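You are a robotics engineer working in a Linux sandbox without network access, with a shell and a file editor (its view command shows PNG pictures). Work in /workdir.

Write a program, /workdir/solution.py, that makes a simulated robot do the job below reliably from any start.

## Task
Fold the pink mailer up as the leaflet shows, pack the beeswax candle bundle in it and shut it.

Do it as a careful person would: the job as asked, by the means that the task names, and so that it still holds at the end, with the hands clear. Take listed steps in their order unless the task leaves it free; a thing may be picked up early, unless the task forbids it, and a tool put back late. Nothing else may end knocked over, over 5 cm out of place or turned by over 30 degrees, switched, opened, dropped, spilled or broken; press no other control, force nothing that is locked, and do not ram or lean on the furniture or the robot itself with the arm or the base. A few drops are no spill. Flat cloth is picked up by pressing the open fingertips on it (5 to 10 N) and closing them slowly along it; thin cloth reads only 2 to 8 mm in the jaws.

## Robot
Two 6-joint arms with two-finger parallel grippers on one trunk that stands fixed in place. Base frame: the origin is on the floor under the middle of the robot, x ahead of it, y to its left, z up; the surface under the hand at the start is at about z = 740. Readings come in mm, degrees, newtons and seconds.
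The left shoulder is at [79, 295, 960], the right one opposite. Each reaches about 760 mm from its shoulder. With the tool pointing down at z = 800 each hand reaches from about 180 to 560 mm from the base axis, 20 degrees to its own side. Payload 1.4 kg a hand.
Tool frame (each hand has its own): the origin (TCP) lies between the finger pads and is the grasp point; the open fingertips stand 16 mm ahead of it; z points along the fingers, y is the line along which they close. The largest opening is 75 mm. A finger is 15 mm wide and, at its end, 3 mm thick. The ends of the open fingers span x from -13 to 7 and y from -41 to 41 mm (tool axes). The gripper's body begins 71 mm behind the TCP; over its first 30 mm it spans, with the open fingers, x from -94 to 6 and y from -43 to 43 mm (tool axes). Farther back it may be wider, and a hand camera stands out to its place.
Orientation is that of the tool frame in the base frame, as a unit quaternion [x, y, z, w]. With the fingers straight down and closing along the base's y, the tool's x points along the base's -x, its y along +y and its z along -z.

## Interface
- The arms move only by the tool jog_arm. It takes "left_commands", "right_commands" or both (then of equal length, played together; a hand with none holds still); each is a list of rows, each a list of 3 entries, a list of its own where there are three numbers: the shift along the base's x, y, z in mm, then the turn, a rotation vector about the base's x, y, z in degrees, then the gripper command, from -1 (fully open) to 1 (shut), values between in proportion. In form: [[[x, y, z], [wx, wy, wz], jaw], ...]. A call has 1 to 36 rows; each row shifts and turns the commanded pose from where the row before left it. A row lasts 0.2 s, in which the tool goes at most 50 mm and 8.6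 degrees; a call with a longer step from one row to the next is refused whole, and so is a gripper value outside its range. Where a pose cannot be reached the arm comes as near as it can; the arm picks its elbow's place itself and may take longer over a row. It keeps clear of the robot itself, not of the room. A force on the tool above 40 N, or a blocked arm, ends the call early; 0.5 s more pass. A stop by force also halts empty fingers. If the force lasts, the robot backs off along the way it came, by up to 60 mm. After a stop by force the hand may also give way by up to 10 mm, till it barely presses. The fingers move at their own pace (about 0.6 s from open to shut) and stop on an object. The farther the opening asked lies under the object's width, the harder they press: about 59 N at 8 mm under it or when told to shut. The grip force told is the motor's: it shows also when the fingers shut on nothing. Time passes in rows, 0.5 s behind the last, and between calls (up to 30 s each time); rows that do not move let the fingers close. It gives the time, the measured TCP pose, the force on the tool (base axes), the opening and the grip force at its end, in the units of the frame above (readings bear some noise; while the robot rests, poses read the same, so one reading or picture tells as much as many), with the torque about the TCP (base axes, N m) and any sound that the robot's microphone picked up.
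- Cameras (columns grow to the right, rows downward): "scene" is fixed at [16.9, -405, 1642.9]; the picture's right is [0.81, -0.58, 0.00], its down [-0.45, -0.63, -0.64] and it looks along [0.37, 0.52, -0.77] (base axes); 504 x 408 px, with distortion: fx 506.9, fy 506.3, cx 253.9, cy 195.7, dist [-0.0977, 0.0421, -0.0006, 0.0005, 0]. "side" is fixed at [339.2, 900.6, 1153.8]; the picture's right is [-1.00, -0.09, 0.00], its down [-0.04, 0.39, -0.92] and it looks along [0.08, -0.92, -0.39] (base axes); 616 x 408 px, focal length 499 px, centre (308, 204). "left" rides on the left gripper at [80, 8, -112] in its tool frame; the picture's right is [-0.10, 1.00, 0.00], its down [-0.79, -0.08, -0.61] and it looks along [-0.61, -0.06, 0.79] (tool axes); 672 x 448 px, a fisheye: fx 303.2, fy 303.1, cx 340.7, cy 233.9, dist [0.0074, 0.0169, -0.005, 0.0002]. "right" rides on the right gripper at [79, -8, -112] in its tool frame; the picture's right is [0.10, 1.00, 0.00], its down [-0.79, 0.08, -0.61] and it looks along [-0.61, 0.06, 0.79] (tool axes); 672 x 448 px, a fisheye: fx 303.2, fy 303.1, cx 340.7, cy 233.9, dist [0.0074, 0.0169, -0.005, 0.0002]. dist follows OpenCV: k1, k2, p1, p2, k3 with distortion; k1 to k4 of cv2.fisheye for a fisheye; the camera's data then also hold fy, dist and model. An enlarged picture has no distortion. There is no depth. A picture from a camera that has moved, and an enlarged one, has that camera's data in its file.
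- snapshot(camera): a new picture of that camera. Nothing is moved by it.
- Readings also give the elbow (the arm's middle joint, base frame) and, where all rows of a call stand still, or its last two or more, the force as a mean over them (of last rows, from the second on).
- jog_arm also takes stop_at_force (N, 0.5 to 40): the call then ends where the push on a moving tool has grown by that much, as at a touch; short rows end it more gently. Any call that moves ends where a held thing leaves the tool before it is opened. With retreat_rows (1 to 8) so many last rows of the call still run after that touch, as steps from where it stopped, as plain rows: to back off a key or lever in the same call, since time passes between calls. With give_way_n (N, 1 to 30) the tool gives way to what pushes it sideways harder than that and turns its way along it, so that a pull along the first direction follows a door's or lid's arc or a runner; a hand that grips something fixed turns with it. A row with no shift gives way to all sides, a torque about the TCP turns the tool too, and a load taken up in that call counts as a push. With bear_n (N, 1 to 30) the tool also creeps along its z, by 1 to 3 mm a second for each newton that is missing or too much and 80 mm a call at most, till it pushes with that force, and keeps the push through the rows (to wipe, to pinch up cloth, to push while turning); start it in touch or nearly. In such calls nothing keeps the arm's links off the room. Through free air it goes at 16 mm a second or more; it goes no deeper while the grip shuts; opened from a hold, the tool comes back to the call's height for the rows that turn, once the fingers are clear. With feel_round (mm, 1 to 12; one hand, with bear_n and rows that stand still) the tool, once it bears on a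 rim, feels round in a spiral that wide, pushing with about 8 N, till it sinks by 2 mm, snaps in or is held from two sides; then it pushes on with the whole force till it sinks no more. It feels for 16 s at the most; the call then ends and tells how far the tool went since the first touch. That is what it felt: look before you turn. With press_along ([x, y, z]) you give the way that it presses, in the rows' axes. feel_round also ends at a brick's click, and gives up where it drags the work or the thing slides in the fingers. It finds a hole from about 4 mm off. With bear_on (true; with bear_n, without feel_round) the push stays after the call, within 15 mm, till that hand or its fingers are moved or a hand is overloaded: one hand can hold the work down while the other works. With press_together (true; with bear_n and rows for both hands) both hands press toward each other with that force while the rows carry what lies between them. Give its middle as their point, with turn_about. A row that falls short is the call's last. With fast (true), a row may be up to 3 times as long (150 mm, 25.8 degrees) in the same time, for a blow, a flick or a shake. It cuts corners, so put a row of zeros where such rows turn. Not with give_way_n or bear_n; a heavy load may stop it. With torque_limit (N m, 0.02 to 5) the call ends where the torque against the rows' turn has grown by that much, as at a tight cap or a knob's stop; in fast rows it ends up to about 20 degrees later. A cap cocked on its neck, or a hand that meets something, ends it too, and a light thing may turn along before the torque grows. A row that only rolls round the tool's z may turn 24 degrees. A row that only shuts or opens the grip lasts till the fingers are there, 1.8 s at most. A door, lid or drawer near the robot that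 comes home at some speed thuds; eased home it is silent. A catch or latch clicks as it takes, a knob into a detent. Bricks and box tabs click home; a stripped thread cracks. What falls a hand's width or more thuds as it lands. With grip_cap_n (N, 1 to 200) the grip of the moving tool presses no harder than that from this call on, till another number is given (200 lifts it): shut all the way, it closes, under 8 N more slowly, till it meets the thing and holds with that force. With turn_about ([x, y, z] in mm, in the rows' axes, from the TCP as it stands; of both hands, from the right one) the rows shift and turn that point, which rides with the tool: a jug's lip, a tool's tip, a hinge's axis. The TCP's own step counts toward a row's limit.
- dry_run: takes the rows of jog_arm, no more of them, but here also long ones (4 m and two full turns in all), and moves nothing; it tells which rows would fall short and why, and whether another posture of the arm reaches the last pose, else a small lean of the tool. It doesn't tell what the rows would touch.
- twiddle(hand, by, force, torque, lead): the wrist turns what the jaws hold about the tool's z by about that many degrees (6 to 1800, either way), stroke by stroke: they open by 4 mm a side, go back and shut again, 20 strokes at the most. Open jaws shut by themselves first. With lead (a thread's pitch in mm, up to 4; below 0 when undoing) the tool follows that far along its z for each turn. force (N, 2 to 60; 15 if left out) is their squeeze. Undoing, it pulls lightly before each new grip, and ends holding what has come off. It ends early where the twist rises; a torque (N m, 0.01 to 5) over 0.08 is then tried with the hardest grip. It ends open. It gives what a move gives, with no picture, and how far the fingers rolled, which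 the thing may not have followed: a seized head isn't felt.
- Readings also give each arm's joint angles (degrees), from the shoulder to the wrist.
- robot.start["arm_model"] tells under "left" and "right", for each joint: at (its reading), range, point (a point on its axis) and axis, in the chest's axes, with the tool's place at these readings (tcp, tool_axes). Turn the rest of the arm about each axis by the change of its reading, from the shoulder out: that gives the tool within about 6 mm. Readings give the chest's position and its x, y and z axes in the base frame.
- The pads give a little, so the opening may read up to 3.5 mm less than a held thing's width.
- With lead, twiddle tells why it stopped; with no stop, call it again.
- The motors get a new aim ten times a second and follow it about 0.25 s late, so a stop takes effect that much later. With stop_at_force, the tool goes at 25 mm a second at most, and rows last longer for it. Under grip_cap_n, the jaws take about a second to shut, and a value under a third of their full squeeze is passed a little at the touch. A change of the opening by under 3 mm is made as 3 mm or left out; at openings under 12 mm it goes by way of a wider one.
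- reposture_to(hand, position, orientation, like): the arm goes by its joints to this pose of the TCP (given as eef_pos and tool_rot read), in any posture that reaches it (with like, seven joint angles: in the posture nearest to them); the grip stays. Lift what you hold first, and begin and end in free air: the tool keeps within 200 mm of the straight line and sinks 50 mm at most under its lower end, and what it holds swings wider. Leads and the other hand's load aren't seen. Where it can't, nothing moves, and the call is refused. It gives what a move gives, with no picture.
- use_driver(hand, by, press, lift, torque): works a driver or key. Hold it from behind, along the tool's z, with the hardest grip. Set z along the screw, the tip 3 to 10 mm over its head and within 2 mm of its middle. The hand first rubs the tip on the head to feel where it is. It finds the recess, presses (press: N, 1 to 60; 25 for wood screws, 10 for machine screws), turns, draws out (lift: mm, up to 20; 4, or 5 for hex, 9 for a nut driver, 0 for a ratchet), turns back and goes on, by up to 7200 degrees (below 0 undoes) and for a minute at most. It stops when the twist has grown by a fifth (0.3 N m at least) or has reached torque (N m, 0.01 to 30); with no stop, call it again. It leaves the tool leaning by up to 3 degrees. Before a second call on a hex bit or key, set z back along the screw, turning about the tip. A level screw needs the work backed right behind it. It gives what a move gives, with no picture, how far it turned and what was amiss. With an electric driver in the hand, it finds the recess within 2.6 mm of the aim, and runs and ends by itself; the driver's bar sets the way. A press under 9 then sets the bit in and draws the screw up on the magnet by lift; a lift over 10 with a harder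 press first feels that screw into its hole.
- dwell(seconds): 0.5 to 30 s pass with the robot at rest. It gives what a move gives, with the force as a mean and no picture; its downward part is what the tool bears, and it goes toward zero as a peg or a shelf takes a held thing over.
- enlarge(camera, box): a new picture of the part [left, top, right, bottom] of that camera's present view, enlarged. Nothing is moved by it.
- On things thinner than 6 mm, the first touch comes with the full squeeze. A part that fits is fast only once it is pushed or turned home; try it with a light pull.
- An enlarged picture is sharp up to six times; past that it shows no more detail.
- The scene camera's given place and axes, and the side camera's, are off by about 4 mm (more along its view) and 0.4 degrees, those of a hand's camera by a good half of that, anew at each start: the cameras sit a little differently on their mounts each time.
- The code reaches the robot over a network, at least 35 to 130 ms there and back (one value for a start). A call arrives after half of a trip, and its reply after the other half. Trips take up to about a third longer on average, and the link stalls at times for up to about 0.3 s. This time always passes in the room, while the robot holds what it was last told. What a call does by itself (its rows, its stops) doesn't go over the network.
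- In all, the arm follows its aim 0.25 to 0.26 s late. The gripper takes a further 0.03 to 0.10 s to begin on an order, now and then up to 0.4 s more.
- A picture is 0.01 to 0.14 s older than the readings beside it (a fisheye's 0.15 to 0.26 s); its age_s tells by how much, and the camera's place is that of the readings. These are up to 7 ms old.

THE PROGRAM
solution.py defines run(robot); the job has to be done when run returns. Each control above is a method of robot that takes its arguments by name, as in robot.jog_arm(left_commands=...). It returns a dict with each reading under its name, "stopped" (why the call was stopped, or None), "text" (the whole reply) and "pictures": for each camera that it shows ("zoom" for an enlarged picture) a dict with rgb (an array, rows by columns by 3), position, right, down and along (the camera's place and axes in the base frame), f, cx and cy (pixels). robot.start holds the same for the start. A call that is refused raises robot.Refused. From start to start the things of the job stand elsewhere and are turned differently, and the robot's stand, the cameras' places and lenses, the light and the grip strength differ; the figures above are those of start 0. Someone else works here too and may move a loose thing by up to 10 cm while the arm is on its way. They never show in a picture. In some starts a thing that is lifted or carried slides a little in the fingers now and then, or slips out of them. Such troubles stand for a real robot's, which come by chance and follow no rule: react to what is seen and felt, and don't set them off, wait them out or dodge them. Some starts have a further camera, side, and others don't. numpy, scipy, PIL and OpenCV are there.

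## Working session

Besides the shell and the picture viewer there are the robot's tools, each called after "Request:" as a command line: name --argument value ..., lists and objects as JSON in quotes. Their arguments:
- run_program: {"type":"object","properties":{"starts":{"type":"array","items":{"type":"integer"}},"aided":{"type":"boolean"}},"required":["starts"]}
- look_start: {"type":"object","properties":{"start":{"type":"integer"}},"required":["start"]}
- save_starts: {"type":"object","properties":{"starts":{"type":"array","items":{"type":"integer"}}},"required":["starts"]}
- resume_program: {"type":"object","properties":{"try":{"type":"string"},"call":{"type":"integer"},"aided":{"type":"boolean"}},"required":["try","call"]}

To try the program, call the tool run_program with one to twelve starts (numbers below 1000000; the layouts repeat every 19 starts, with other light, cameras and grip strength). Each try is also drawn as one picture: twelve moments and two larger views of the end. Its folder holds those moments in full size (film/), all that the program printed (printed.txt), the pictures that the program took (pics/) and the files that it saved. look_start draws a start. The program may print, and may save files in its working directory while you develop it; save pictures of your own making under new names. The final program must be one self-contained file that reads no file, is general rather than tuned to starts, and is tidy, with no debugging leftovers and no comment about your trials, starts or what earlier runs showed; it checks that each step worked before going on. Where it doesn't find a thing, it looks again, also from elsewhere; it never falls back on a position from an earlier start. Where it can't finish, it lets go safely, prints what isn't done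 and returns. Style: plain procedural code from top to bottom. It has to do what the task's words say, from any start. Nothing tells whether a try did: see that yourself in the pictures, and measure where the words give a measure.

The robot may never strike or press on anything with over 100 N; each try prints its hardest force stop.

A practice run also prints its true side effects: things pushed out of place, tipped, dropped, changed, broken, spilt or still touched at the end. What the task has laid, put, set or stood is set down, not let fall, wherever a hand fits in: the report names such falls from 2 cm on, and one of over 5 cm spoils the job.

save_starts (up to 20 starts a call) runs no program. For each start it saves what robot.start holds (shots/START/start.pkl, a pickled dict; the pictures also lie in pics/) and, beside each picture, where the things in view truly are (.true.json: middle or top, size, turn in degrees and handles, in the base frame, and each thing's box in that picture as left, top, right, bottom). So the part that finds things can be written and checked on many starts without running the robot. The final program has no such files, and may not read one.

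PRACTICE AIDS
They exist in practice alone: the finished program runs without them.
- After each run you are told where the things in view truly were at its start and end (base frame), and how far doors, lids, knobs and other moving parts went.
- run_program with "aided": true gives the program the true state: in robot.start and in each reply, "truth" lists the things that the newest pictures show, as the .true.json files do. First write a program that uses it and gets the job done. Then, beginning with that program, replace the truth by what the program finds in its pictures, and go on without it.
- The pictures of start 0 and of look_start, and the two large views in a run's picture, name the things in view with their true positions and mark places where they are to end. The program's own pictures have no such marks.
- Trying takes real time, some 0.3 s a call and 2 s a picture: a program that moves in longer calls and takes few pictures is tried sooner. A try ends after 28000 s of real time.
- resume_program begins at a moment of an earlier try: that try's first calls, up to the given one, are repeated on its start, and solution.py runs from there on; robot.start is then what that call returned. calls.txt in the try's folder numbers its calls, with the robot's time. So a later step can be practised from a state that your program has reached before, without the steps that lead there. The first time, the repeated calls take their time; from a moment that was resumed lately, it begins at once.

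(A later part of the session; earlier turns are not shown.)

```bash
cd /workdir; cat src/d_steps.py
```

```text
# ---------------------------------------------------------------- small deeds

def bent(name, degrees, spread, shaken=3):
    """A flap has been worked on, which may also have shifted the mailer."""
    for flap in list(PANELS)[1:]:
        expect(flap, angle(flap), 1.5)
    expect(name, degrees, spread)
    expect("place", value("place"), np.array([1, 1, 0.4]) * shaken)


def hover(hand, aim):
    """Takes the hand to a pose over the mailer and looks, till the mailer is found to lie still."""
    for _ in range(3):
        goal = aim()
        higher = max(aimed(hand)["tip"][2] - goal["tip"][2] - 40, 0)
        above = [pose(goal["tip"] + part * higher * UP, goal["tool"], goal["gap"]) for part in (1, 0.6, 0.3)]
        move({hand: [step for step in above if within_reach(hand, [step])][:1] + [goal]}, rest=2, free=True)
        if look(hand) < 12:
            return
    raise Trouble("the mailer does not stay in place")


def hold(hand, side, point, roll, lean, press=20, floor=0):
    """Presses the fingers on the card or the table, so that the other hand can work on the mailer."""
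    aside = np.array(point) + 0.2 * np.array(lean)
    hover(hand, lambda: at(side, (*aside, 100), roll, lean))
    move({hand: [at(side, (*aside, floor + 25), roll, lean)]}, step=20)
    move({hand: [at(side, (*point, floor + 7), roll, lean)]}, step=7, free=True)
    move({hand: [at(side, (*point, floor + 2), roll, lean, push=(0, 0, -press))]}, step=3)
    print('hold', err(hand))


def stroke(hand, path, press):
    """The poses that take pressed fingers along a path on the table, flat side first, or None out of reach."""
    ways = np.gradient(path, axis=0)
    ways /= np.linalg.norm(ways, axis=1)[:, None]
    rear = np.degrees(np.arctan2(*-ways.mean(0)[1::-1]))
    for heading in rear + np.array([0, 30, -30, 60, -60, 90, -90, 120, -120]):
        goals = [standing(hand, point, heading, press * (0.55 * way - UP)) for point, way in zip(path, ways)]
        above = [pose(goal["tip"] + 60 * UP, goal["tool"]) for goal in (goals[0], goals[-1])]
        if within_reach(hand, above + goals):
            return goals
    return None


def slide(hand, goals):
    """Sets the fingers down at the first of these poses, takes them through the others and lifts them."""
    tip, tool, push = goals[0]["tip"], goals[0]["tool"], goals[0]["push"]
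    move({hand: [pose(tip + 60 * UP, tool, 0), pose(tip + 25 * UP, tool)]})
    move({hand: [pose(tip + 6 * UP, tool)]}, step=7, free=True)
    move({hand: [pose(tip, tool, push=push * [0, 0, 1, 0, 0, 0])]}, step=3)
    print('z', end=' ')
    for k in range(1, len(goals), 2):
        print((measured(hand)[0][2] - TABLE).round(1), end=' ')
        move({hand: goals[k:k + 2]}, step=10)
    print((measured(hand)[0][2] - TABLE).round(1), err(hand))
    move({hand: [raised(hand, 1), raised(hand, 60)]})


def drag_blank(shift):
    """Draws the flat blank over the table, pressing on its middle line."""
    spots = from_box([(0, v, 2) for v in (0, 30, 80, 130, 170)])
    for part in (1, 0.6, 0.3):
        for spot in spots[np.argsort(abs(spots[:, 0] + shift[0] / 2 - 350))]:
            hand = "left" if spot[1] + part * shift[1] / 2 > 0 else "right"
            goals = stroke(hand, np.linspace(spot, spot + part * shift, 5), 12)
            if goals:
                slide(hand, goals)
                return hand
    raise Trouble("the blank lies out of reach")


def let_go(hand):
    """Takes the push off, draws the fingers back along their length and parks the hand."""
    now = aimed(hand)
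    clear = pose(now["tip"] + 15 * UP, now["tool"])
    drawn = pose(clear["tip"] + 50 * UP - 60 * now["tool"][:, 2], now["tool"])
    move({hand: [raised(hand, 1), clear, drawn, parked(hand)]})


def pinch_pose(flap, tilt, gap, z, press=0, share=1.0, inset=17):
    out = flap["out"]
    return at(1, (*(flap["crease"] - inset * out), z), flap["roll"], -tilt * out, gap, -out, (0, 0, -press), share)


def pinch_up(hand, flap, rise):
    """Raises a flap some way: one finger stands on the card behind the crease, the other takes the edge up."""
    wide = flap["length"] + 23
    hover(hand, lambda: pinch_pose(flap, 0, wide, 70))
    start = max(angle(flap["name"]), 0)
    span = flap["length"] * cos(start) - start / 15
    move({hand: [pinch_pose(flap, -1.5, wide, 25)]})
    move({hand: [pinch_pose(flap, -1.5, wide, 7)]}, step=7, free=True)
    move({hand: [pinch_pose(flap, -1.5, wide, 3), pinch_pose(flap, -1.5, wide, 1, 10, 0.5)]}, step=3)
    pressed = pinch_pose(flap, -1.5, span + 17, 1, PRESS, 0.8)
    move({hand: [pinch_pose(flap, -1.5, span + 17, 1, 10, 0.5), pressed]})
    move({hand: [dict(pressed, gap=span + 10)]}, rest=0, grip_cap_n=14)
    print(f"w{opening(hand)-span:.1f},g{S['reading'][hand+'_finger_force']:.0f}", end=' ')
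    bent(flap["name"], start + 15, 10)
    move({hand: [dict(pinch_pose(flap, tilt, span + 12 * cos(tilt), 1, PRESS - tilt / 12, 1, 12), gap=span - 1 - tilt / 12)
                 for tilt in rise * sin(np.linspace(4, 90, 20))]}, rest=0)
    print(f"w{opening(hand)-span:.1f},g{S['reading'][hand+'_finger_force']:.0f},a{tru(flap['name']):.0f}")
    move({hand: [pinch_pose(flap, rise, wide - 5, 1, 8, 1, 12), pinch_pose(flap, rise - 5, wide, 1, 3, 1, 12)]},
         rest=2, grip_cap_n=200)
    move({hand: [pinch_pose(flap, rise - 5, wide, 4, inset=12), pinch_pose(flap, rise / 2, wide, 70, inset=4)]}, rest=2)
    look(hand);show('pinched')


def raise_flap(hand, flap, rise, least):
    for _ in range(6):
        if angle(flap["name"]) < least:
            try:
                pinch_up(hand, flap, rise)
            except Trouble as trouble:
                print(trouble)
                move({hand: [raised(hand, 3, 75)]}, rest=3, grip_cap_n=200)
                move({hand: [raised(hand, 70)]}, rest=2)
                look(hand)
    if angle(flap["name"]) < least:
        raise Trouble(f"the {flap['name']} does not come up")


def over_bundle(centre, heading, lean, height, gap=None):
    """The right hand's pose across a bundle whose one end points along the heading."""
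    return pose((*centre, TABLE + height), yawed(heading) @ turned([0, lean, 0]) @ DOWN, gap)


def easy_grip(centre, yaw):
    """The heading and lean in which the right hand reaches a bundle best."""
    outward = np.degrees(np.arctan2(centre[1] + 300, centre[0] - 60))
    heading = outward / 2 + wrap(2 * (yaw - outward / 2)) / 2
    lean = np.clip((340 - centre[0]) / 3, 0, 30) * cos(heading)
    return heading, lean - np.clip((np.hypot(centre[0] - 60, centre[1] + 300) - 430) / 3, 0, 30) * cos(heading - outward)


def take_bundle(centre, heading, lean):
    """Grips the bundle across its middle and lifts it."""
    move({"right": [over_bundle(centre, heading, lean, 100, 75), over_bundle(centre, heading, lean, 55)]}, free=True)
    move({"right": [over_bundle(centre, heading, lean, 8)]}, step=12)
    move({"right": [over_bundle(centre, heading, lean, 8, 0)]}, rest=6, grip_cap_n=15)
    print('bundle grip', opening("right"))
    move({"right": [over_bundle(centre, heading, lean, 90)]}, step=20, holding=True)


def put_bundle(grip):
    """Lowers the bundle to where the hand has that pose, and lets go."""
    move({"right": [lifted(grip, 80), lifted(grip, 18)]}, step=20, holding=True)
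    move({"right": [grip]}, step=6)
    move({"right": [dict(grip, gap=60)]}, rest=3, grip_cap_n=200)
    move({"right": [raised("right", 75)]}, step=15)


def pack(centre, yaw):
    take_bundle(centre, 65 + wrap(2 * (yaw - 65)) / 2, -20)
    move({"right": [at(1, (u, -40, 90), 180, (20, -12), None) for u in (200, 0)]}, step=20, holding=True)
    put_bundle(at(1, (0, 10, 12), 180, (20, -12), None))
    move({"right": [at(1, (u, -45, 110), 180, (20, -12), None) for u in (0, 150)]}, step=20)


def flap_at(name, along, roll):
    """The place on a flap of the flat blank where a hand works, and the hand's roll there."""
    panel = PANELS[name]
    out = cross(UP, panel["axis"])[:2]
    crease = panel["crease"][:2] + along * abs(panel["axis"][:2])
    return dict(name=name, crease=crease, out=out, length=((panel["outline"] - crease) @ out).max(), roll=roll)


def on_flap(flap, radius, degrees, gap=None, press=0):
    """Fingers in line with a flap that stands at that angle, their tips at that distance from its crease."""
    point = (*(flap["crease"] + radius * cos(degrees) * flap["out"]), CARD + radius * sin(degrees))
    return at(1, point, flap["roll"], (90 - degrees) * flap["out"], gap, push=(0, 0, -press))


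def stand_up(hand, flap):
    """Shuts upright fingers on a raised flap and rises with it; gives the tips' distance from the crease."""
    length, start = flap["length"], angle(flap["name"])
    depth = min(length * sin(start) - 3.5, 24)

    def grip(degrees, gap, spare, z=0):
        point = flap["crease"] + (length * cos(degrees) + spare - gap / 2) * flap["out"]
        return at(1, (*point, CARD / 2 + length * sin(degrees) - depth + z), flap["roll"], gap=gap)

    hover(hand, lambda: grip(start, 66, 12, 65))
    move({hand: [grip(start, 66, 12, 25)]})
    move({hand: [grip(start, 66, 12)]}, step=6, free=True)
    widest = depth * cos(start) / sin(start) + 4
    way = [grip(start, gap, (gap - widest) / 5) for gap in np.linspace(66, widest, 5)[1:]]
    for gap in np.arange(widest - 4, 13, -4):
        way.append(dict(grip(np.degrees(np.arctan2(depth, gap - 3)), gap, 0, 1), gap=gap - 3))
    move({hand: way + [on_flap(flap, length - depth, 90, 0)]}, step=5, rest=3)
    print(err(hand))
    if opening(hand) < 0.8:
        raise Trouble(f"the fingers missed the {flap['name']}")
    return length - depth


def carry_poses(grip, goal):
    """The poses that take a grip on the mailer along as the mailer goes to a new place (x, y, yaw)."""
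    turn = wrap(goal[2] - value("place")[2])
    end = np.array([*goal[:2], TABLE]) + yawed(turn) @ (grip["tip"] - box_frame()[1])
    return [pose(grip["tip"] + part * (end - grip["tip"]), yawed(part * turn) @ grip["tool"]) for part in np.linspace(0, 1, 7)]


def choose_handle(station):
    """A hand and a place on a flap that serve to raise that flap and to carry the blank by it."""
    if value("place")[2] > -72:
        flaps = [flap_at("front", along, 0) for along in (25, -25, 50, -50, 72)]
    else:
        flaps = [flap_at("right wing", 167, 90), flap_at("right back ear", 76, 90)]
    for rise in (50, 44, 38):
        for flap in flaps:
            goals = [pinch_pose(flap, 0, 70, 70), pinch_pose(flap, -2, 66, 1, PRESS, 0.7),
                     pinch_pose(flap, rise, 55, 1, PRESS, 1, 12), pinch_pose(flap, rise / 2, 75, 60, inset=4),
                     pinch_pose(flap, 0, 75, 65, inset=4), *carry_poses(on_flap(flap, 30, 90), station)]
            for hand in ARM:
                if within_reach(hand, goals):
                    return hand, flap, rise
    return None


def carry(hand, goal):
    """Slides the mailer to a new place (x, y, yaw) by the flap in the hand, and lets go."""
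    move({hand: carry_poses(raised(hand, 2), goal)}, step=15, swivel=5)
    show('carried');print(err(hand))
    move({hand: [raised(hand, -2, 50)]}, rest=2)
    move({hand: [raised(hand, 65)]}, step=15)
    expect("place", goal, [10, 10, 3])


def over_fold(hand, flap, radius, peak):
    """Bends the flap in the hand on to that angle, so that it stays nearly upright, and lets go."""
    move({hand: [on_flap(flap, radius, a, None, (a - 80) / 14) for a in np.linspace(90, peak, 9)]}, swivel=4, rest=2)
    S["robot"].dwell(seconds=8)
    show('overfolded');print(err(hand))
    move({hand: [on_flap(flap, radius, a) for a in np.linspace(peak, 105, 7)]}, swivel=5, rest=0)
    move({hand: [on_flap(flap, radius, 100, 50)]}, rest=2)
    move({hand: [raised(hand, 65)]}, step=15, rest=2)


def on_tuck(radius, degrees, lean=0, force=0, gap=None):
    """The left hand's grip on the tuck where the back wall and lid stand at that angle."""
    way, finger = np.array([0, cos(degrees), sin(degrees)]), np.array([0, -sin(lean), cos(lean)])
    return at(1, (10, 54, CARD) + 155 * way + radius * finger, 0, (0, -lean), gap, push=force * cross((1, 0, 0), way))


def fold_back():
    """Swings the lid over by its tuck; the other hand holds the base down, then keeps it from sliding."""
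    flap = flap_at("tuck", 10, 0)
    raise_flap("left", flap, 44, 26)
    hold("right", 1, (25, 28), 0, (0, -25))
    radius = stand_up("left", flap)
    move({"left": [on_tuck(radius, a, 0, min(a / 6, 2)) for a in range(0, 85, 6)]}, step=18, rest=0)
    move({"left": [on_tuck(radius, a) for a in range(78, 40, -6)]}, step=18);show('lid')
    let_go("right")
    expect("back", 38, 5)
    expect("lid", 3, 3)
    expect("tuck", 48, 5)
    hold("right", 1, (15, -58), 0, (0, -58), 8)
    lean = max(a for a in range(0, 35, 5) if a == 0 or within_reach("left", [on_tuck(radius, 146, a, 3)]))
    over = [on_tuck(radius, a, lean * np.clip(a / 50 - 1, 0, 1), min(a / 30 - 1, 3)) for a in range(44, 147, 6)]
    move({"left": over[:15]}, step=18)
    show('back');print(lean, err('left'), err('right'))
    let_go("right")
    show('back');print(lean, err('left'))
    move({"left": over[15:]}, step=12)
    show('back');print(lean, err('left'))
    S["robot"].dwell(seconds=8)
    move({"left": [on_tuck(radius, a, lean * (a - 86) / 60) for a in range(140, 85, -6)]}, step=18, rest=0)
    move({"left": [on_tuck(radius, 88, gap=70)]}, rest=2)
    move({"left": [raised("left", 50)]}, rest=2)
    bent("back", 82, 8, 6)
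    expect("tuck", 0, 12)
    for name in ("right wing", "left back ear", "right back ear"):
        expect(name, angle(name) - 8, 6)
    look("left")


def worker(side):
    """The hand on that side of the mailer while the lid is at the far side."""
    return "right" if side > 0 else "left"


def named(side, part):
    return worker(side) + " " + part


def hold_base(side):
    hold(worker(-side), side, (-33, -8), 10, (-35, -12), 16)


def on_ear(side, wall, degrees, off=0, force=0):
    """Shut fingertips low on the outer face of a wall's ear that is turned in by that angle."""
    k = 1 if wall == "back" else -1
    up = np.array([0, k * cos(angle(wall)), sin(angle(wall))])
    outside = np.array([0, k * sin(angle(wall)), -cos(angle(wall))])
    along = cos(degrees) * np.array([1, 0, 0]) - sin(degrees) * outside
    face = sin(degrees) * np.array([1, 0, 0]) + cos(degrees) * outside
    point = np.array([92.4, k * 54, CARD / 2]) + 32 * along + 14 * up + (7 + off) * face
    lean = (33, np.clip(12 - degrees / 2.2, -28, 12)) if wall == "back" else (32, degrees / 15 - 10)
    return at(side, point, 28, lean, push=-force * face * [1, 1, 0])


def fold_ear(side, wall):
    hand, name = worker(side), named(side, wall + " ear")
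    start = angle(name) - 4
    hover(hand, lambda: drawn_back(on_ear(side, wall, start, 14), 80))
    move({hand: [on_ear(side, wall, start, 14)]}, step=15, free=True)
    way = [on_ear(side, wall, a, force=min(1.5, (a - start) / 20)) for a in np.linspace(start, 148, 16)]
    move({hand: way}, step=8)
    show(name, only=(name, wall));print(err(hand))
    S["robot"].dwell(seconds=4)
    move({hand: [on_ear(side, wall, a) for a in np.linspace(140, 80, 7)] + [on_ear(side, wall, 80, 25)]}, step=12)
    move({hand: [raised(hand, 70)]}, rest=2)
    bent(name, 84, 8, 1)
    look(hand)


def flatten(hand, flap):
    """Presses a raised flap back on the table."""
    spot = flap["crease"] + 0.65 * flap["length"] * cos(angle(flap["name"])) * flap["out"]
    move({hand: [at(1, (*spot, 70), flap["roll"]), at(1, (*spot, 30), flap["roll"])]})
    spot = flap["crease"] + 0.65 * flap["length"] * flap["out"]
    move({hand: [at(1, (*spot, 8), flap["roll"]), at(1, (*spot, 2), flap["roll"], push=(0, 0, -8))]}, step=5)
    S["robot"].dwell(seconds=6)
    move({hand: [raised(hand, 1), raised(hand, 70)]}, step=15, rest=2)
    bent(flap["name"], 22, 6)


def ray(degrees):
    return np.array([cos(degrees), 0, sin(degrees)])


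def under_side(side, degrees, off=0, height=0, push=(0, 0, 0)):
    """The outer finger's pad at the end of a side flap that stands at that angle."""
    point = (95.7 + off, 0, height) + np.interp(degrees, (20, 70), (108, 97)) * ray(degrees)
    return at(side, point, 90, (12, -degrees / 3.3), 45, (1, 0), push)


def lift_side(side):
    """Takes the end of a side flap up by the friction of a finger's pad."""
    hand, name = worker(side), named(side, "outer")
    hover(hand, lambda: under_side(side, 0, 10, 70))
    move({hand: [under_side(side, 0, 10, 25)]})
    move({hand: [under_side(side, 0, 10, 6)]}, step=7, free=True)
    move({hand: [under_side(side, 0, 10, 0, (0, 0, -4)), under_side(side, 0, push=(-7, 0, -3))]}, step=3)
    way = [under_side(side, a, push=(np.interp(a, (10, 70), (-7, -2)), 0, 0)) for a in range(2, 85, 4)]
    move({hand: way[:3]}, step=2, rest=0)
    move({hand: way[3:6]}, step=4, rest=0)
    move({hand: way[6:]}, step=8)
    show('lift', only=('outer', 'top', 'inner'))
    move({hand: [under_side(side, a) for a in (70, 60, 50)] + [under_side(side, 45, 30)]}, step=15)
    move({hand: [raised(hand, 60)]}, rest=2)
    bent(name, 44, 10, 1)
    for part in ("top", "inner"):
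        expect(named(side, part), 4, 4)
    look(hand)


def folded(side, name, point, folds):
    """Where a point of a panel lies with these folds; both points are mirrored in u where side is -1."""
    point = np.array(point) * [side, 1, 1]
    for hinge in hinges_of(name)[::-1]:
        panel = PANELS[hinge]
        fold = about(panel["axis"], np.radians(folds.get(hinge, angle(hinge))))
        point = panel["crease"] + fold @ (point - panel["crease"])
    return point * [side, 1, 1]


def behind_wall(side, wall, degrees, off=0):
    """Shut fingertips behind the end of the front wall, or behind the wing that the back wall carries."""
    if wall == "front":
        return at(side, folded(side, wall, (86, -94, -5 - off), {wall: degrees}), 28, (33, -14))
    return at(side, folded(side, named(side, "wing"), (110, 150, -7 - off), {wall: degrees}), 28, (35, 0))


def square_wall(side, wall):
    """Pushes a wall upright again."""
    hand, start = worker(side), angle(wall)
    hover(hand, lambda: drawn_back(behind_wall(side, wall, start, 16), 50))
    move({hand: [behind_wall(side, wall, start, 16)]}, step=15, free=True)
    move({hand: [behind_wall(side, wall, start), behind_wall(side, wall, 95, -2)]}, step=6, rest=2)
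    show('squared', only=(wall, 'lid','wing'));print(err(hand))
    move({hand: [behind_wall(side, wall, 80, 16), drawn_back(behind_wall(side, wall, 80, 16), 50)]}, step=12, rest=2)
    bent(wall, 86, 4, 1)
    look(hand)


def on_side(side, outer, turn, radius, lean, spare, push=(0, 0), off=0):
    """The inner fingertip on a side flap that is turned in at its top; the outer pad is behind that crease."""
    reach = radius * ray(outer + turn) + (4.3 + off) * ray(outer + turn - 90)
    point = (95.7, -12, CARD / 2) + 51 * ray(outer) + reach
    gap = max(1.5 + reach @ ray(180 - lean) + spare, 0)
    return at(side, point, 90, (lean, np.interp(lean, (24, 45), (-29, -16))), gap, (-1, 0), (push[0], 0, push[1]))


def over_side(side, turn):
    """The inner fingertip on the inner wall, rolled over by that angle; the outer one backs the outer wall."""
    point = (96, -12, 56) + 7 * ray(92 + turn / 2) + np.interp(turn, (110, 160), (37, 51)) * ray(90 + turn)
    lean = (np.interp(turn, (100, 165), (20, 3)), -29)
    return at(side, point, 90, lean, (97 - point[0]) / cos(lean[0]), (-1, 0), (-4, 0, -5))


def roll_side(side):
    """Stands the outer wall up, rolls the inner wall over the ears and sets its tabs into the mouths of the slots."""
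    hand, start = worker(side), angle(named(side, "outer"))
    O=('front','back','outer', 'top', 'inner')
    turn = angle(named(side, "top")) + angle(named(side, "inner"))
    hover(hand, lambda: lifted(on_side(side, start, turn, 45, 40, 0, off=25), 40))
    move({hand: [on_side(side, start, turn, 45, 40, 0, off=18)]}, step=15, free=True)
    way = [on_side(side, a, turn, 42, 40 - (a - start) / 3, 0) for a in np.linspace(start, 90, 7)]
    way += [on_side(side, 90, a, 40, 22, 20, -3 * ray(a)[::2]) for a in np.linspace(turn + 10, 85, 8)]
    move({hand: way}, step=6)
    show('over', only=O);print(err(hand))
    move({hand: [over_side(side, turn) for turn in range(100, 161, 10)]}, step=5, rest=0)
    move({hand: [at(side, (83, -12, 7), 90, (0, -29), 28, push=(-4, 0, -6))]}, rest=2)
    show('deep', only=O);print(err(hand))
    move({hand: [at(side, (92, -12, 9), 90, (0, -26), 4)]}, step=3, rest=4)
    show('squeezed', only=O[2:]);print(err(hand))
    move({hand: [at(side, (88.5, -12, 9), 90, (0, -26), 4, (-1, 0), (6, 0, 0))]})
    for push in ((6, 0, 0), (9, 0, -8)):
        move({hand: [at(side, (88.5, -12, 9), 90, (0, -26), 14, (-1, 0), push)]}, rest=4)
    show('dragged', only=O[2:]);print(err(hand))
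    move({hand: [at(side, (86, -12, 9), 90, (2, -26), 22, (-1, 0))]}, rest=3)
    move({hand: [at(side, (92, -15, 65), 90, (0, -28), 36), at(side, (100, -15, 100), 90, (10, -25), 36)]}, step=15)
    for part, degrees in (("outer", 90), ("top", 75), ("inner", 104), ("front ear", 90), ("back ear", 90)):
        bent(named(side, part), degrees, 4, 1)


def click_side(side):
    """Presses on top of the double wall till its tabs click into the base."""
    hand = worker(side)
    hover(hand, lambda: at(side, (88, -15, 100), 20, (10, -15)))
    move({hand: [at(side, (88, -15, 62), 20, (10, -15))]}, step=7, free=True)
    for press in (6, 14):
        move({hand: [at(side, (88, -15, 54), 20, (10, -15), push=(0, 0, -press))]}, step=3, rest=2)
        show(press, only=('outer', 'top', 'inner'));print(err(hand))
    move({hand: [raised(hand, 1), raised(hand, 50)]}, rest=2)
    for name, degrees in ((named(side, "top"), 86), (named(side, "inner"), 94), ("front", 88), ("back", 88)):
        expect(name, degrees, 3)


def on_wing(side, degrees, off=0, force=0):
    """Shut fingertips low on the outer face of a lid wing that is turned in by that angle."""
    point = folded(side, named(side, "wing"), (112, 153, -6 - off), {named(side, "wing"): degrees})
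    face = np.array([sin(degrees), cos(degrees), 0])
    return at(side, point, 28, (33, np.clip(12 - degrees / 2.6, -32, 12)), push=-force * face)


def fold_wing(side):
    hand, name = worker(side), named(side, "wing")
    start = angle(name) - 4
    hover(hand, lambda: drawn_back(on_wing(side, start, 14), 50))
    move({hand: [on_wing(side, start, 14)]}, step=15, free=True)
    way = [on_wing(side, a, force=min(3, (a - start) / 12)) for a in np.linspace(start, 172, 20)]
    for k in range(0, 20, 5):
        steer(hand, way[k:k + 5], 6)
        show(name, only=(name, 'lid'));print(err(hand),np.degrees(ARM[hand]['strain']))
    S["robot"].dwell(seconds=5)
    ease(hand)
    move({hand: [on_wing(side, a) for a in np.linspace(150, 80, 7)] + [on_wing(side, 80, 25)]}, step=12)
    move({hand: [raised(hand, 40)]}, rest=2)
    bent(name, 90, 8, 1)
    look(hand)


def on_lid(lid, tuck, force=0, drag=0, off=0, lean=None, gap=70, radius=33):
    """The left hand's near fingertip on the tuck's outer face, the far one over the lid."""
    point = folded(-1, "tuck", (0, 209.7 + radius, -off - np.interp(lid + tuck, (60, 150), (3, 0))),
                   {"lid": lid, "tuck": tuck})
    way = angle("back") + lid + tuck
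    push = force * np.array([0, -sin(way), cos(way)]) - drag * np.array([0, cos(way), sin(way)])
    lean = -np.interp(lid + tuck, (0, 130), (20, 33)) if lean is None else lean
    return at(-1, point, 180, (20, lean), gap, (0, -1), push)


def shut_lid():
    O=('lid','tuck','wing')
    hold("right", 1, (93, 0), 90, (32, 0), 23, 53)
    start, tuck = angle("lid"), angle("tuck")
    hover("left", lambda: lifted(on_lid(start, tuck, off=12), 25))
    move({"left": [on_lid(start, tuck, off=12)]}, step=10, free=True)
    for lids in (np.linspace(start, 45, 5), np.linspace(55, 86, 4)):
        move({"left": [on_lid(a, tuck + 8, 1) for a in lids]}, step=8)
        show('lid');print(err('left'))
    for stage in ((87, 35, 4), (85, 58, 5, 1), (82, 72, 5, 2), (76, 84, 5, 2), (68, 96, 5, 1.5), (60, 105, 5, 1), (58, 113, 5), (67, 112, 5)):
        steer("left", [on_lid(*stage)], 5, 4)
        show(stage,only=O[:2]);print(err('left'),np.degrees(ARM['left']['strain']))
    photo('lid',(0,-50,60),60)
    for lean, gap, press in ((-20, 50, 0), (-5, 50, 3)):
        steer("left", [at(-1, (0, -48, 59), 180, (20, lean), gap, (0, -1), (0, 4, -press))], 5, 4)
        show(lean,only=O);print(err('left'))
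    ease("left")
    move({"left": [at(-1, (0, -5, 53), 180, (20, 10), 60, (0, 1), (0, 0, -8))]}, step=4, swivel=3)
    show('pressed',only=O);print(err('left'))
    S["robot"].dwell(seconds=6)
    move({"left": [raised("left", 1), raised("left", 60)]}, step=10, rest=3)
    show('free')
    let_go("right")
```

```bash
cd /workdir; cat dev/s1.py dev/harness.py dev/opt.py mk.sh; cat /tmp/o2.py
```

```text
def first():
    S['layout']=layout();move({h:[parked(h)] for h in ARM},rest=2)
    expect('place',(350,120,0),0);assert see(take_picture('scene'))
    S['A']=(max(300,EDGE.get(S['layout'],0)+80),60,0)
def bundle():
    b=S['true']['bundle'];heading,lean=easy_grip(b[:2],b[3]);take_bundle(np.array(b[:2]),heading,lean);put_bundle(over_bundle((S['A'][0]+100,-470),65,lean,7));move({'right':[parked('right')]})
def cal(h,L):
    for d,roll,lean in L:
        m=np.array([1,sign(h),1]);p=box_frame()[1]+np.array(d)*m;p[0]=np.clip(p[0],330,390)
        move({h:[pose(p,turned(cross(UP,np.array([*lean,0])*m))@yawed(sign(h)*roll)@DOWN,75)]},rest=2,free=True)
        pic=take_picture(h);see_fingertips(pic);see(pic)
    print(h,value(h),doubt(h),value(h+' joints'),doubt(h+' joints'));move({h:[parked(h)]});S['cal']=h
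def cal_left(): cal('left' if value('place')[1]>-20 else 'right',[((-10,30,130),-25,(-10,0)),((0,60,100),-95,(0,25)),((-20,0,110),-55,(-15,-10)),((0,80,140),5,(-10,20))])
def cal_other(): cal(other(S['cal']),[((20,80,130),-35,(-10,0)),((20,110,100),-95,(0,25)),((30,60,110),-65,(-15,-10)),((30,130,140),-5,(-10,20))])
def handle():
    for k in range(4):
        c=choose_handle(S['A'])
        if c: break
        d=np.array([300,80,TABLE])-from_box((0,-54,0)) if value('place')[2]>-72 else np.array([375,60,TABLE])-from_box((85,167,0))
        d*=min(1,75/np.linalg.norm(d));h=drag_blank(d);expect('place',value('place')+[*d[:2]*.9,0],[10,10,4]);look(h);move({h:[parked(h)]})
    h,flap,rise=c;ignore(flap['name']);S['c']=c
    pinch_up(h,flap,rise)
def carrying():
    h,flap,rise=S['c'];ignore(flap['name']);raise_flap(h,flap,rise,30)
    stand_up(h,flap);show('stood')
    carry(h,S['A']);bent(flap['name'],48,6);look(h)
    if flap['name']!='front': flatten(h,flap);look(h)
    move({h:[parked(h)]})
def tuck():
    ignore('tuck');raise_flap('left',flap_at('tuck',0,0),38,12)
def front():
    move({'left':[parked('left')]})
    ignore('front');h='left';flap=flap_at('front',25,0);raise_flap(h,flap,50,30)
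def front2():
    ignore('front');h='left';flap=flap_at('front',25,0)
    r=stand_up(h,flap);show('stood')
    over_fold(h,flap,r,150);bent('front',82,6,6);expect('left front ear',-6,4);expect('right front ear',-6,4);look(h)
def lid():
    ignore('tuck');fold_back()
def to_b():
    ignore('front');S['B']=(max(376,EDGE.get(S['layout'],0)+80),0,-90)
    stand_up('left',flap_at('front',25,0));carry('left',S['B']);look('left');move({'left':[parked('left')]})
def ears1():
    ignore('right back ear','right front ear');hold_base(1);fold_ear(1,'back');square_wall(1,'back');fold_ear(1,'front');square_wall(1,'front')
def lift1():
    ignore('right outer','right top','right inner');lift_side(1)
def roll1():
    ignore('right outer','right top','right inner');roll_side(1)
def click1():
    ignore('right outer','right top','right inner');click_side(1)
def swap(side,wing=False):
    for h in ARM:
        if not ARM[h]['push'].any(): move({h:[parked(h)]})
    for h in ARM:
        if ARM[h]['push'].any(): let_go(h)
    hold(worker(-side), side, (-25, -8), -10, (-25, -9), 16) if wing else hold_base(side)
def ears2():
    ignore('left back ear','left front ear');swap(-1);fold_ear(-1,'back');fold_ear(-1,'front')
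def lift2():
    ignore('left outer','left top','left inner');lift_side(-1)
def roll2():
    ignore('left outer','left top','left inner');roll_side(-1)
def click2():
    ignore('left outer','left top','left inner');click_side(-1)
def wing2():
    ignore('left wing');swap(-1,True);fold_wing(-1)
def wing1():
    ignore('right wing');swap(1,True);fold_wing(1)
def packing():
    if not MOCK() and min(tru('left wing'),tru('right wing'))<75: raise Trouble('wings')
    move({'right':[parked('right')]});let_go('left');b=S['true']['bundle'] if not MOCK() else (398,-467,0,63);pack(np.array(b[:2]),b[3]);print(S['true']['bundle'])
def closing():
    ignore('lid','tuck');shut_lid()
def run(robot): stages(robot,first,cal_left,bundle,handle,carrying,cal_other,tuck,front,front2,lid,to_b,ears1,lift1,roll1,click1,ears2,lift2,roll2,click2,wing2,wing1,packing,closing)
# ======== dev harness
import pickle,base64
np.set_printoptions(precision=1,suppress=True,linewidth=200)
TRUE={'front wall':'front','back wall':'back','lid':'lid','tuck flap':'tuck'}
for _s in('left','right'):
    for _a,_b in(('front ear','front ear'),('back ear','back ear'),('lid wing','wing'),('outer wall','outer'),('wall top','top'),('inner wall','inner')): TRUE[_s+' '+_a]=_s+' '+_b
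def MOCK(): return getattr(S['robot'],'mock',0) is True
def note_truth(r):
    T=S.setdefault('true',{})
    for t in r.get('truth') or []:
        n=t['name']
        if n=='pink mailer': T['box']=(*t['centre'],t['yaw'],t.get('tilt'))
        elif n=='beeswax candle bundle': T['bundle']=(*t['centre'],t['yaw'])
        elif 'now' in t: T[TRUE[n[12:]]]=t['now'];S.setdefault('seen',{})[TRUE[n[12:]]]=r.get('clock',S['reading']['clock']+.01)
class Counted:
    def __init__(s,r,n): s.r=r;s.n=n
    def __getattr__(s,k):
        f=getattr(s.r,k)
        if not callable(f) or k=='Refused': return f
        def g(**a):
            s.n+=1;r=f(**a);note_truth(r)
            if k=='jog_arm':
                ex=[l for l in r['text'].split('\n') if l and not any(l.startswith(k) for k in('clock','left_','right_','chest','left joints allow','right joints allow','stops so far'))]
                if ex: print('  !!',r['clock'],ex)
            return r
        return g
def short(k): return 'lid' if k=='lid' else ''.join(w[0] for w in k.split())+('' if ' ' in k else k[1])
def show(tag='',shot=None,only=None):
    if MOCK(): return
    if shot: S['robot'].snapshot(camera=shot)
    T=S.get('true',{});now=max(S.get('seen',{0:0}).values())
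    o=' '.join(f"{short(k)}={v:.0f}{'' if S['seen'][k]==now else '?'}"+(f'/{angle(k):.0f}' if abs(v-angle(k))>3 else '') for k,v in T.items() if k in PANELS and max(abs(v),abs(angle(k)))>2.5 and (any(x in k for x in only) if only else abs(v-90)>7 or abs(v-angle(k))>3 or 'wing' in k or k in('lid','tuck')))
    if 'box' in T and not only: o+=f" | box {to_box(np.array(T['box'][:3])).round()} {wrap(T['box'][3]-value('place')[2]):.0f}"+(f" tilt {T['box'][4]}" if T['box'][4] else '')
    print(f"[{S['reading']['clock']:.0f}] {tag}: {o}".replace('. ',' ').replace('.]',']'))
def err(h):
    if MOCK(): return ''
    m=measured(h);a=aimed(h);A=box_frame()[0]
    return f"e{(m[0]-a['tip'])@A} r{turn_of(m[1]@a['tool'].T)@A} F{np.round(np.array(S['reading'][h+'_ft_force'])@A)} w{opening(h):.1f} g{S['reading'][h+'_finger_force']:.0f}".replace('. ',' ').replace('.]',']').replace('  ',' ')
def ignore(*k): S['ignore']=k
def tru(k): return S.get('true',{}).get(k,0)
_see=see
CHEAT=True
def see(pic):
    pickle.dump((ARM,BELIEF,{k:v for k,v in pic.items() if k not in('red','tint')},S.get('true')),open(f"see_{S.get('nsee',0)+1:03d}.pkl",'wb'))
    if CHEAT:
        for k in PANELS:
            if k in S.get('true',{}):
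                i=BELIEF['slot'][k];value(k)[:]=S['true'][k];BELIEF['cov'][i,:]=0;BELIEF['cov'][:,i]=0;BELIEF['cov'][i,i]=1
    ok=_see(pic);S['nsee']=S.get('nsee',0)+1
    if not ok: print('SEE FAILED',S['nsee'],pic['name'],S['votes'])
    return ok
def photo(name,point=None,size=70,cam='side'):
    if MOCK(): return
    c=S['cams'][cam]
    x,y=project(c,camera_of(dict(c,name=cam)),from_box(point if point is not None else (0,0,60)));Hh,Ww=c['shape']
    x=min(max(x,size),Ww-size);y=min(max(y,size),Hh-size)
    im=S['robot'].enlarge(camera=cam,box=[int(x-size),int(y-size),int(x+size),int(y+size)])['pictures']['zoom']['rgb']
    cv2.imwrite(f'ph_{name}.png',(255*(im[...,::-1]/255.)**.7).astype('u1'))
def stages(robot,*steps):
    ck=pickle.loads(base64.b64decode(RESUME)) if RESUME else None
    robot=Counted(robot,ck[0] if ck else 0);names=[f.__name__ for f in steps]
    if ck:
        ARM.update(ck[2]);BELIEF.update(ck[3]);S.update(ck[4]);S['robot']=robot
        for h in ARM: ARM[h].setdefault('strain',np.zeros(6))
        if MOCK(): robot.r.P={h:ARM[h]['command'] for h in ARM};robot.r.r=dict(S['reading'],truth=[])
        steps=steps[names.index(ck[1])+1:]
    else:
        S.update(robot=robot,reading=robot.start);note_truth(robot.start);start_belief();start_arms()
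        S['cams']={k:dict({a:b for a,b in v.items() if a!='rgb'},shape=v['rgb'].shape[:2]) for k,v in robot.start['pictures'].items()}
    for f in steps:
        S['stage']=f.__name__;S['ignore']=()
        try: f()
        except Trouble as e:
            if MOCK(): raise
            print('TROUBLE',e);show('end');return
        show('end')
        if not MOCK():
            st={k:({a:b for a,b in v.items() if a!='pictures'} if k=='reading' else v) for k,v in S.items() if k!='robot'}
            pickle.dump((robot.n,f.__name__,ARM,BELIEF,st),open(f'ck_{f.__name__}.pkl','wb'));print(f'== {f.__name__} call {robot.n}')

EDGE={14:303,13:250,16:250}
def layout():
    L=[(445,175),(233,217),(309,56),(312,102),(276,292),(352,92),(323,268),(303,-69),(385,165),(312,97),(328,188),(322,77),(264,147),(398,123),(479,18),(269,149),(386,48),(321,130),(388,251)]
    return int(np.argmin(np.linalg.norm(np.array(L)-S['true']['box'][:2],axis=1)))

import sys;sys.path.insert(0,'/workdir/dev')
from mock import *
np.set_printoptions(precision=0,suppress=True,linewidth=200)
def setup(place,**folds):
    m=Mock(6);so.S.update(robot=m,reading=m.start);so.start_belief();so.start_arms();so.value('place')[:]=place
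    setf(**folds)
def setf(**folds):
    for k,v in folds.items(): so.value(k.replace('_',' '))[:]=v
HH=np.tile(-FP[:,2],2)
def score(h,g,target=(),hold=None,hmin=14,bonus=5):
    q=so.joints_for(h,g,-99)
    if q is None: return -99,'reach'
    lo,hi=so.ARM[h]['chain']['range'].T;m=np.degrees(np.minimum(q-lo,hi-q));o={f'J{m.argmin()+1}':m.min()+2}
    F,B=cloud(h,q,g['gap']);X=np.vstack([F,B]);H=np.r_[HH,np.full(len(B),99)]
    o['table']=X[H>20,2].min()-743
    o['beam']=np.hypot(np.maximum(X[:,0]-150,0),np.maximum(abs(X[:,2]-875)-45,0)).min()-28
    if hold is not None: o['hands']=hold.query(X[::4],distance_upper_bound=80)[0].min()-32
    Y=X[(X[:,2]<960)];HY=H[X[:,2]<960]
    for n,(R,t) in so.panel_places().items():
        if abs(R[2,2])>.99 and n!='right top' and 'inner' not in n or abs(R[2,2])>.99 and t[2]<745: continue
        Z=Y[HY>=hmin] if n in target else Y
        l=(Z-t)@R;ij=np.clip(np.round(l[:,:2]+350).astype(int),0,699);d=np.hypot(MASK[n][ij[:,1],ij[:,0]],np.maximum(abs(l[:,2]-1.3)-1.3,0)).min()
        o[n]=d+(bonus if n in target else 0)
    ks=sorted(o,key=o.get);return o[ks[0]]+.1*o[ks[1]],' '.join(f'{k}:{o[k]:.0f}' for k in ks[:3])
def tree(h,g): return cKDTree(np.vstack(cloud(h,so.joints_for(h,g),g['gap']))[::2])
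#!/bin/bash
# mk.sh file [checkpoint.pkl] : builds dev solution.py from src/*.py + harness + dev/file
cd /workdir; (cat src/[a-y]_*.py dev/harness.py; echo "RESUME='$( [ -n "$2" ] && base64 -w0 $2)'"; cat dev/$1) > solution.py
[ -n "$2" ] && python3 -c "import pickle;print('resume at call',pickle.load(open('$2','rb'))[:2])"
[ -z "$NOMOCK" ] && python3 dev/mock.py ${ST:-6}
import sys;sys.path.insert(0,'/workdir/dev')
from opt import *
import itertools
def both(k,**f):
    setf(**{k+'_'+a:b for a,b in f.items()})
setup((380,0,-90),front=89,back=89,tuck=5,lid=0)
for k in ('left','right'): both(k,front_ear=90,back_ear=90,outer=90,top=88,inner=92,wing=92)
res={}
for v,lu,lv,u in itertools.product((0,5,10,15,20),(12,20,28),(-8,-12,-16,-20),(0,5)):
    res[v,lu,lv,u]=min(score('right',so.at(1,(u,v,z),180,(lu,lv),60)) for z in (12,30,55,85))
for k in sorted(res,key=lambda k:-res[k][0])[:6]: print(k,res[k][1])
H=so.at(1,(93,0,55),90,(32,0));print(score('right',H,target=('right top','right outer','right inner')));T=tree('right',H)
for lid,tuck in ((0,5),(20,13),(45,13),(86,13),(85,58),(76,84),(58,113),(67,112)):
    setf(lid=lid,tuck=tuck);res={}
    for u,roll,lu,lv in itertools.product((-20,0),(20,35,180,160),(10,20,30,40),(0,-10,-20,-30,-38)):
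        if tuck>50 and lv>-30: continue
        res[u,roll,lu,lv]=score('left',so.at(-1,so.folded(-1,'tuck',(u,243,-3),{}),roll,(lu,lv),70,(0,-1)),target=('tuck',),hold=T,hmin=25,bonus=8)
    print(lid,tuck,[(k,res[k][1]) for k in sorted(res,key=lambda k:-res[k][0])[:3]])
    print('    ',[(k,res[k][1]) for k in res if k in((-20,35,30,-30),(-20,35,20,-30),(-20,35,30,-10))])
```

```bash
cd /workdir; cat src/c_vision.py; ls runs/083_start6 runs/083_start6/film | head -80
```

```text
# ---------------------------------------------------------------- seeing

def take_picture(camera):
    """A camera's new picture with its redness, and its tint: above 0 on pink card, below 0 on the green table."""
    picture = dict(S["robot"].snapshot(camera=camera)["pictures"][camera], name=camera)
    colours = cv2.GaussianBlur(picture["rgb"].astype("f4"), (0, 0), 0.7)
    red, green = colours[..., 0], colours[..., 1]
    picture.update(red=red.copy(), tint=(red - green) / (red + green + 20))
    if camera in ARM:
        picture["q"] = read_joints(S["reading"], camera)
    return picture


def screws(axes, points):
    """The motion of space (shift over turn) for a degree about each of these axes through its point."""
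    return np.radians(np.c_[np.cross(points, axes), axes]).T


def camera_of(picture):
    """The camera's true place and axes, and how each part of the belief moves it."""
    name, slot = picture["name"], BELIEF["slot"]
    place = np.array(picture["position"])
    axes = Rotation.from_matrix(np.array([picture["right"], picture["down"], picture["along"]]).T).as_matrix()
    moves = np.zeros((6, len(BELIEF["mean"])))
    if name in ARM:
        tcp, tool = forward(ARM[name]["chain"], picture["q"])[:2]
        true_tcp, true_tool, jacobian, points = forward(ARM[name]["chain"],
                                                        picture["q"] + np.radians(value(name + " joints")))
        turn = true_tool @ tool.T
        place, axes = true_tcp + value(name + " shift") + turn @ (place - tcp), turn @ axes
        moves[:, slot[name + " joints"]] = screws(jacobian[3:].T, points)
        moves[:, slot[name + " shift"]] = np.eye(6, 3)
    moves[:, slot[name]] = np.c_[np.r_[axes, np.zeros((3, 3))], screws(axes.T, place)]
    return place + axes @ value(name)[:3], axes @ turned(value(name)[3:]), moves


def project(picture, camera, points):
    seen = (points - camera[0]) @ camera[1]
    x, y, z = seen[..., 0], seen[..., 1], seen[..., 2]
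    k = picture.get("dist", np.zeros(5))
    if picture.get("model") == "fisheye":
        radius = np.hypot(x, y) + 1e-9
        off = np.minimum(np.arctan2(radius, z), 1.6)
        gain = off * np.polyval([*k[::-1], 1], off ** 2) / radius
        x, y = x * gain, y * gain
    else:
        x, y = x / np.maximum(z, 1), y / np.maximum(z, 1)
        square = np.minimum(x * x + y * y, 1)
        gain = np.polyval([k[4], k[1], k[0], 1], square)
        x, y = (x * gain + 2 * k[2] * x * y + k[3] * (square + 2 * x * x),
                y * gain + 2 * k[3] * x * y + k[2] * (square + 2 * y * y))
    return np.stack([x * picture["f"] + picture["cx"], y * picture.get("fy", picture["f"]) + picture["cy"]], -1)


def sample(image, pixels):
    return cv2.remap(image, pixels[..., 0].astype("f4"), pixels[..., 1].astype("f4"), cv2.INTER_LINEAR)


def unit(vectors):
    return vectors / (np.linalg.norm(vectors, axis=-1, keepdims=True) + 1e-9)


def depth_to_card(places, eye, rays):
    """How far these rays go before they meet the mailer."""
    depth = np.full(len(rays), np.inf)
    for name, (turn, shift) in places.items():
        start, ways = (eye - shift) @ turn, rays @ turn
        for face in (0, CARD):
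            far = (face - start[2]) / (ways[:, 2] + 1e-9)
            u, v = np.clip((start[:2] + far[:, None] * ways[:, :2] + 275) * 2 + 0.5, 0, 1099).astype(int).T
            depth = np.where((PANELS[name]["filled"][v, u] > 0) & (far > 0), np.minimum(depth, far), depth)
    return depth


def visible_rim(eye):
    """The rim points that an eye sees as edges: place, way outward, panel, and whether card lies behind."""
    places, parts = panel_places(), []
    for index, (name, (turn, shift)) in enumerate(places.items()):
        points, ways = PANELS[name]["rim"]
        outward = np.cross(ways, UP) @ turn.T
        points, ways = points @ turn.T + shift, ways @ turn.T
        across = unit(np.cross(ways, points - eye))
        across *= np.sign((across * outward).sum(1))[:, None]
        points = points + np.sign(across @ turn[:, 2])[:, None] * turn[:, 2] * CARD / 2
        parts.append(np.c_[points, across, np.full(len(points), index)])
    parts = np.vstack(parts)
    points, across, panel = parts[:, :3], parts[:, 3:6], parts[:, 6].astype(int)
    beyond = np.minimum(*[depth_to_card(places, eye, unit(points + step * across - eye)) for step in (1.2, 4.5)])
    edge = beyond > np.linalg.norm(points - eye, axis=1) + 12
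    return points[edge], across[edge], panel[edge], np.isfinite(beyond[edge])


def find_edges(picture, camera, rim, reach):
    """For each rim point its pixel and normal, the offset of the nearest fitting edge, and that edge's strength."""
    points, across, panel, backed = rim
    pixels = project(picture, camera, points)
    along = project(picture, camera, points + np.cross(across, unit(points - camera[0]))) - pixels
    normal = unit(along[:, ::-1] * [1, -1])
    normal *= np.sign(((project(picture, camera, points + across) - pixels) * normal).sum(1))[:, None]
    steps = np.arange(-np.ceil(reach.max()) - 4, np.ceil(reach.max()) + 4.1, 0.5)
    lines = pixels[:, None] + steps[:, None] * normal[:, None]
    tint, red = sample(picture["tint"], lines), np.log(sample(picture["red"], lines) + 20)
    fall = red[:, 7:-9] - red[:, 9:-7]
    fall = np.where(backed[:, None], abs(fall), fall)
    fits = (tint[:, :-16] > 0.06) & np.where(backed[:, None], tint[:, 16:] > 0.06, tint[:, 16:] < -0.04)
    steps = steps[8:-8]
    peak = (fall >= np.roll(fall, 1, 1)) & (fall >= np.roll(fall, -1, 1)) & fits & (abs(steps) < reach[:, None])
    best = np.clip((fall * peak / (1 + (steps / reach[:, None]) ** 2)).argmax(1), 1, len(steps) - 2)
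    before, top, after = (fall[np.arange(len(best)), best + k] for k in (-1, 0, 1))
    offset = steps[best] + 0.25 * np.clip((before - after) / np.minimum(before - 2 * top + after, -1e-6), -1, 1)
    return pixels, normal, offset, top * peak[np.arange(len(best)), best]


def edge_slopes(picture, camera, rim, normal):
    """By how many pixels each rim point moves along its normal with each part of the belief; pixels a mm."""
    points, panel, slot = rim[0], rim[2], BELIEF["slot"]
    pixels = project(picture, camera, points)
    pull = np.array([((project(picture, camera, points + way) - pixels) * normal).sum(1) for way in np.eye(3)]).T
    wrench = np.c_[pull, np.cross(points, pull)]
    slopes = -wrench @ camera[2]
    slopes[:, slot["place"]] = wrench @ np.c_[np.eye(6, 2), screws(UP[None], from_box((0, 0, 0)))]
    for name, (turn, shift) in list(panel_places().items())[1:]:
        carried = np.array([name in hinges_of(child) for child in PANELS])[panel]
        hinge = screws((turn @ PANELS[name]["axis"])[None], turn @ PANELS[name]["crease"] + shift)
        slopes[:, slot[name]] = carried[:, None] * (wrench @ hinge)
    return slopes, np.linalg.norm(pull, axis=1)


def fit_edges(picture, prior, reaches):
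    """Moves the belief so that the mailer's rim lies on the picture's edges; gives the new covariance."""
    cov, weights = BELIEF["cov"], np.linalg.inv(BELIEF["cov"])
    for widest in reaches:
        camera = camera_of(picture)
        rim = visible_rim(camera[0])
        pixels, normal = find_edges(picture, camera, rim, np.ones(len(rim[0])))[:2]
        slopes, scale = edge_slopes(picture, camera, rim, normal)
        reach = np.minimum(3 + 3 * np.sqrt(((slopes @ BELIEF["cov"]) * slopes).sum(1)), widest)
        offset, strength = find_edges(picture, camera, rim, reach)[2:]
        used = (strength > 0.025) & (~rim[3] | (widest < 7))
        slopes, offset = slopes[used], offset[used]
        noise = (0.7 + 0.6 * scale[used]) * (1 + rim[3][used])
        step = np.zeros(len(prior))
        for _ in range(6):
            trust = 1 / (1 + ((offset - slopes @ step) / (0.3 + widest / 6)) ** 2) / noise ** 2
            cov = np.linalg.inv(weights + (slopes.T * trust) @ slopes)
            step = cov @ (slopes.T @ (trust * offset) + weights @ (prior - BELIEF["mean"]))
        BELIEF["mean"] += step
    return (cov + cov.T) / 2


def evidence(picture):
    """For each rim point in view 1 where the picture bears it out, -1 where it speaks against it; its panel."""
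    camera = camera_of(picture)
    rim = visible_rim(camera[0])
    pixels, normal, offset, strength = find_edges(picture, camera, rim, np.full(len(rim[0]), 3.0))
    inside, outside = sample(picture["tint"], pixels[:, None] + normal[:, None] * [[-4], [4]]).T
    against = (inside < -0.04) | (outside > 0.06)
    return np.where(strength > 0.025, 1 - abs(offset) / 5, -1.0 * against) * np.where(rim[3], 0.4, 1), rim[2]


def scan_fold(picture, name):
    """Tries a fold at many angles and keeps the one that the picture and the expectation favour."""
    expected, spread = angle(name), doubt(name)[0]
    tries = expected + np.arange(-3 * spread, 3 * spread, 2.0)
    tries, scores = tries[(tries > -6) & (tries < 178)], []
    for degrees in tries:
        value(name)[:] = degrees
        scores.append(evidence(picture)[0].sum() - ((degrees - expected) / spread) ** 2)
    value(name)[:] = tries[np.argmax(scores)]


def search_place(picture, span, turns):
    """Tries the mailer at many places round the expected one and keeps the best."""
    camera, (x, y, yaw) = camera_of(picture), value("place")
    grid = np.arange(-span, span + 1, 9.0)
    shifts = np.array(np.meshgrid(grid, grid, [0.0])).reshape(3, -1, 1).transpose(1, 2, 0)
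    kind = cv2.blur((picture["tint"] > 0.06).astype("f4") - (picture["tint"] < -0.04), (3, 3))
    best = (-np.inf, x, y, yaw)
    for turn in turns:
        value("place")[:] = x, y, yaw + turn
        points, across, _, backed = visible_rim(camera[0])
        points, across = points[~backed][::4], across[~backed][::4]
        inside, outside = (sample(kind, project(picture, camera, points + step * across + shifts)) for step in (-7, 7))
        score = np.minimum(inside, -outside).sum(1) + 0.3 * np.minimum(inside, 0).sum(1)
        best = max(best, (score.max(), *(shifts[score.argmax(), 0, :2] + (x, y)), wrap(yaw + turn)))
    value("place")[:] = best[1:]


def see(picture):
    """Brings the belief in line with a picture; leaves it as it was and gives False where the two do not agree."""
    prior = BELIEF["mean"].copy()
    if doubt("place")[0] > 25:
        turns = np.arange(-180, 180, 5)
        search_place(picture, min(2.5 * doubt("place")[0], 300), turns[abs(turns) < 3 * doubt("place")[2]])
        if doubt("place")[0] > 200:
            prior = BELIEF["mean"].copy()
    fit_edges(picture, prior, (40, 25, 14, 8))
    for name in list(PANELS)[1:]:
        if doubt(name)[0] > 4:
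            scan_fold(picture, name)
    cov = fit_edges(picture, prior, (8, 5, 3, 3))
    votes = evidence(picture)[0]
    S["votes"] = votes[votes > 0].sum(), -votes[votes < -0.5].sum()
    if S["votes"][0] < 25 + 2 * S["votes"][1]:
        BELIEF["mean"][:] = prior
        return False
    BELIEF["cov"] = cov
    return True


def fingertip_near(picture, pixel):
    """The middle of the dark fingertip's end near this pixel."""
    window = np.mgrid[-16:16:0.25, -14:14:0.25][::-1].transpose(1, 2, 0) + pixel
    light = sample(picture["rgb"].max(2).astype("f4"), window)
    dark = light < (np.percentile(light, 4) + np.percentile(light[:24], 10)) / 2
    blobs = cv2.connectedComponents(dark.astype("u1"))[1]
    return window[blobs == np.bincount(blobs[-1], dark[-1]).argmax()][:480].mean(0)


def see_fingertips(picture):
    """The open fingertips in a hand's picture tell how its camera sits on the hand."""
    hand, cov = picture["name"], BELIEF["cov"]
    tip, tool = fingertips(hand, picture["q"])
    ends = tip + np.array([(4.3, k * (opening(hand) / 2 + 2.5), -1) for k in (-1, 1)]) @ tool.T
    expected = project(picture, camera_of(picture), ends)
    slopes = np.zeros((4, len(cov)))
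    for k in np.arange(len(cov))[BELIEF["slot"][hand]]:
        BELIEF["mean"][k] += 1
        slopes[:, k] = (project(picture, camera_of(picture), ends) - expected).ravel()
        BELIEF["mean"][k] -= 1
    miss = np.array([fingertip_near(picture, pixel) - pixel for pixel in expected]).ravel()
    weights = np.linalg.inv(slopes @ cov @ slopes.T + 1.2 * np.eye(4))
    if miss @ weights @ miss < 16:
        gain = cov @ slopes.T @ weights
        BELIEF["mean"] += gain @ miss
        BELIEF["cov"] = cov - gain @ slopes @ cov


def look(hand):
    """Looks at the mailer from where the hand is; gives by how many mm it lies off the expected place."""
    before = value("place").copy()
    for name in ARM:
        expect(name + " joints", value(name + " joints"), 0.1)
    picture = take_picture(hand)
    if not see(picture):
        for name in list(PANELS)[1:]:
            expect(name, angle(name), 12)
    elif True:
        return np.linalg.norm((value("place") - before) * [1, 1, 2])
    if not see(picture):
        expect("place", before, [45, 45, 20])
        if not (see(take_picture("scene")) | see(picture)):
            raise Trouble("the mailer is not seen where it should be")
    return np.linalg.norm((value("place") - before) * [1, 1, 2])


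runs/083_start6:
calls.txt
ck_closing.pkl
ck_packing.pkl
ck_wing1.pkl
ck_wing2.pkl
film
film.png
ph_lid.png
pics
printed.txt
see_060.pkl
see_061.pkl
see_062.pkl
see_063.pkl
see_064.pkl
see_065.pkl
see_066.pkl
see_067.pkl
solution.py

runs/083_start6/film:
00_625s.png
01_658s.png
02_658s.png
03_693s.png
04_693s.png
05_730s.png
06_730s.png
07_770s.png
08_770s.png
09_811s.png
10_811s.png
11_835s.png
```

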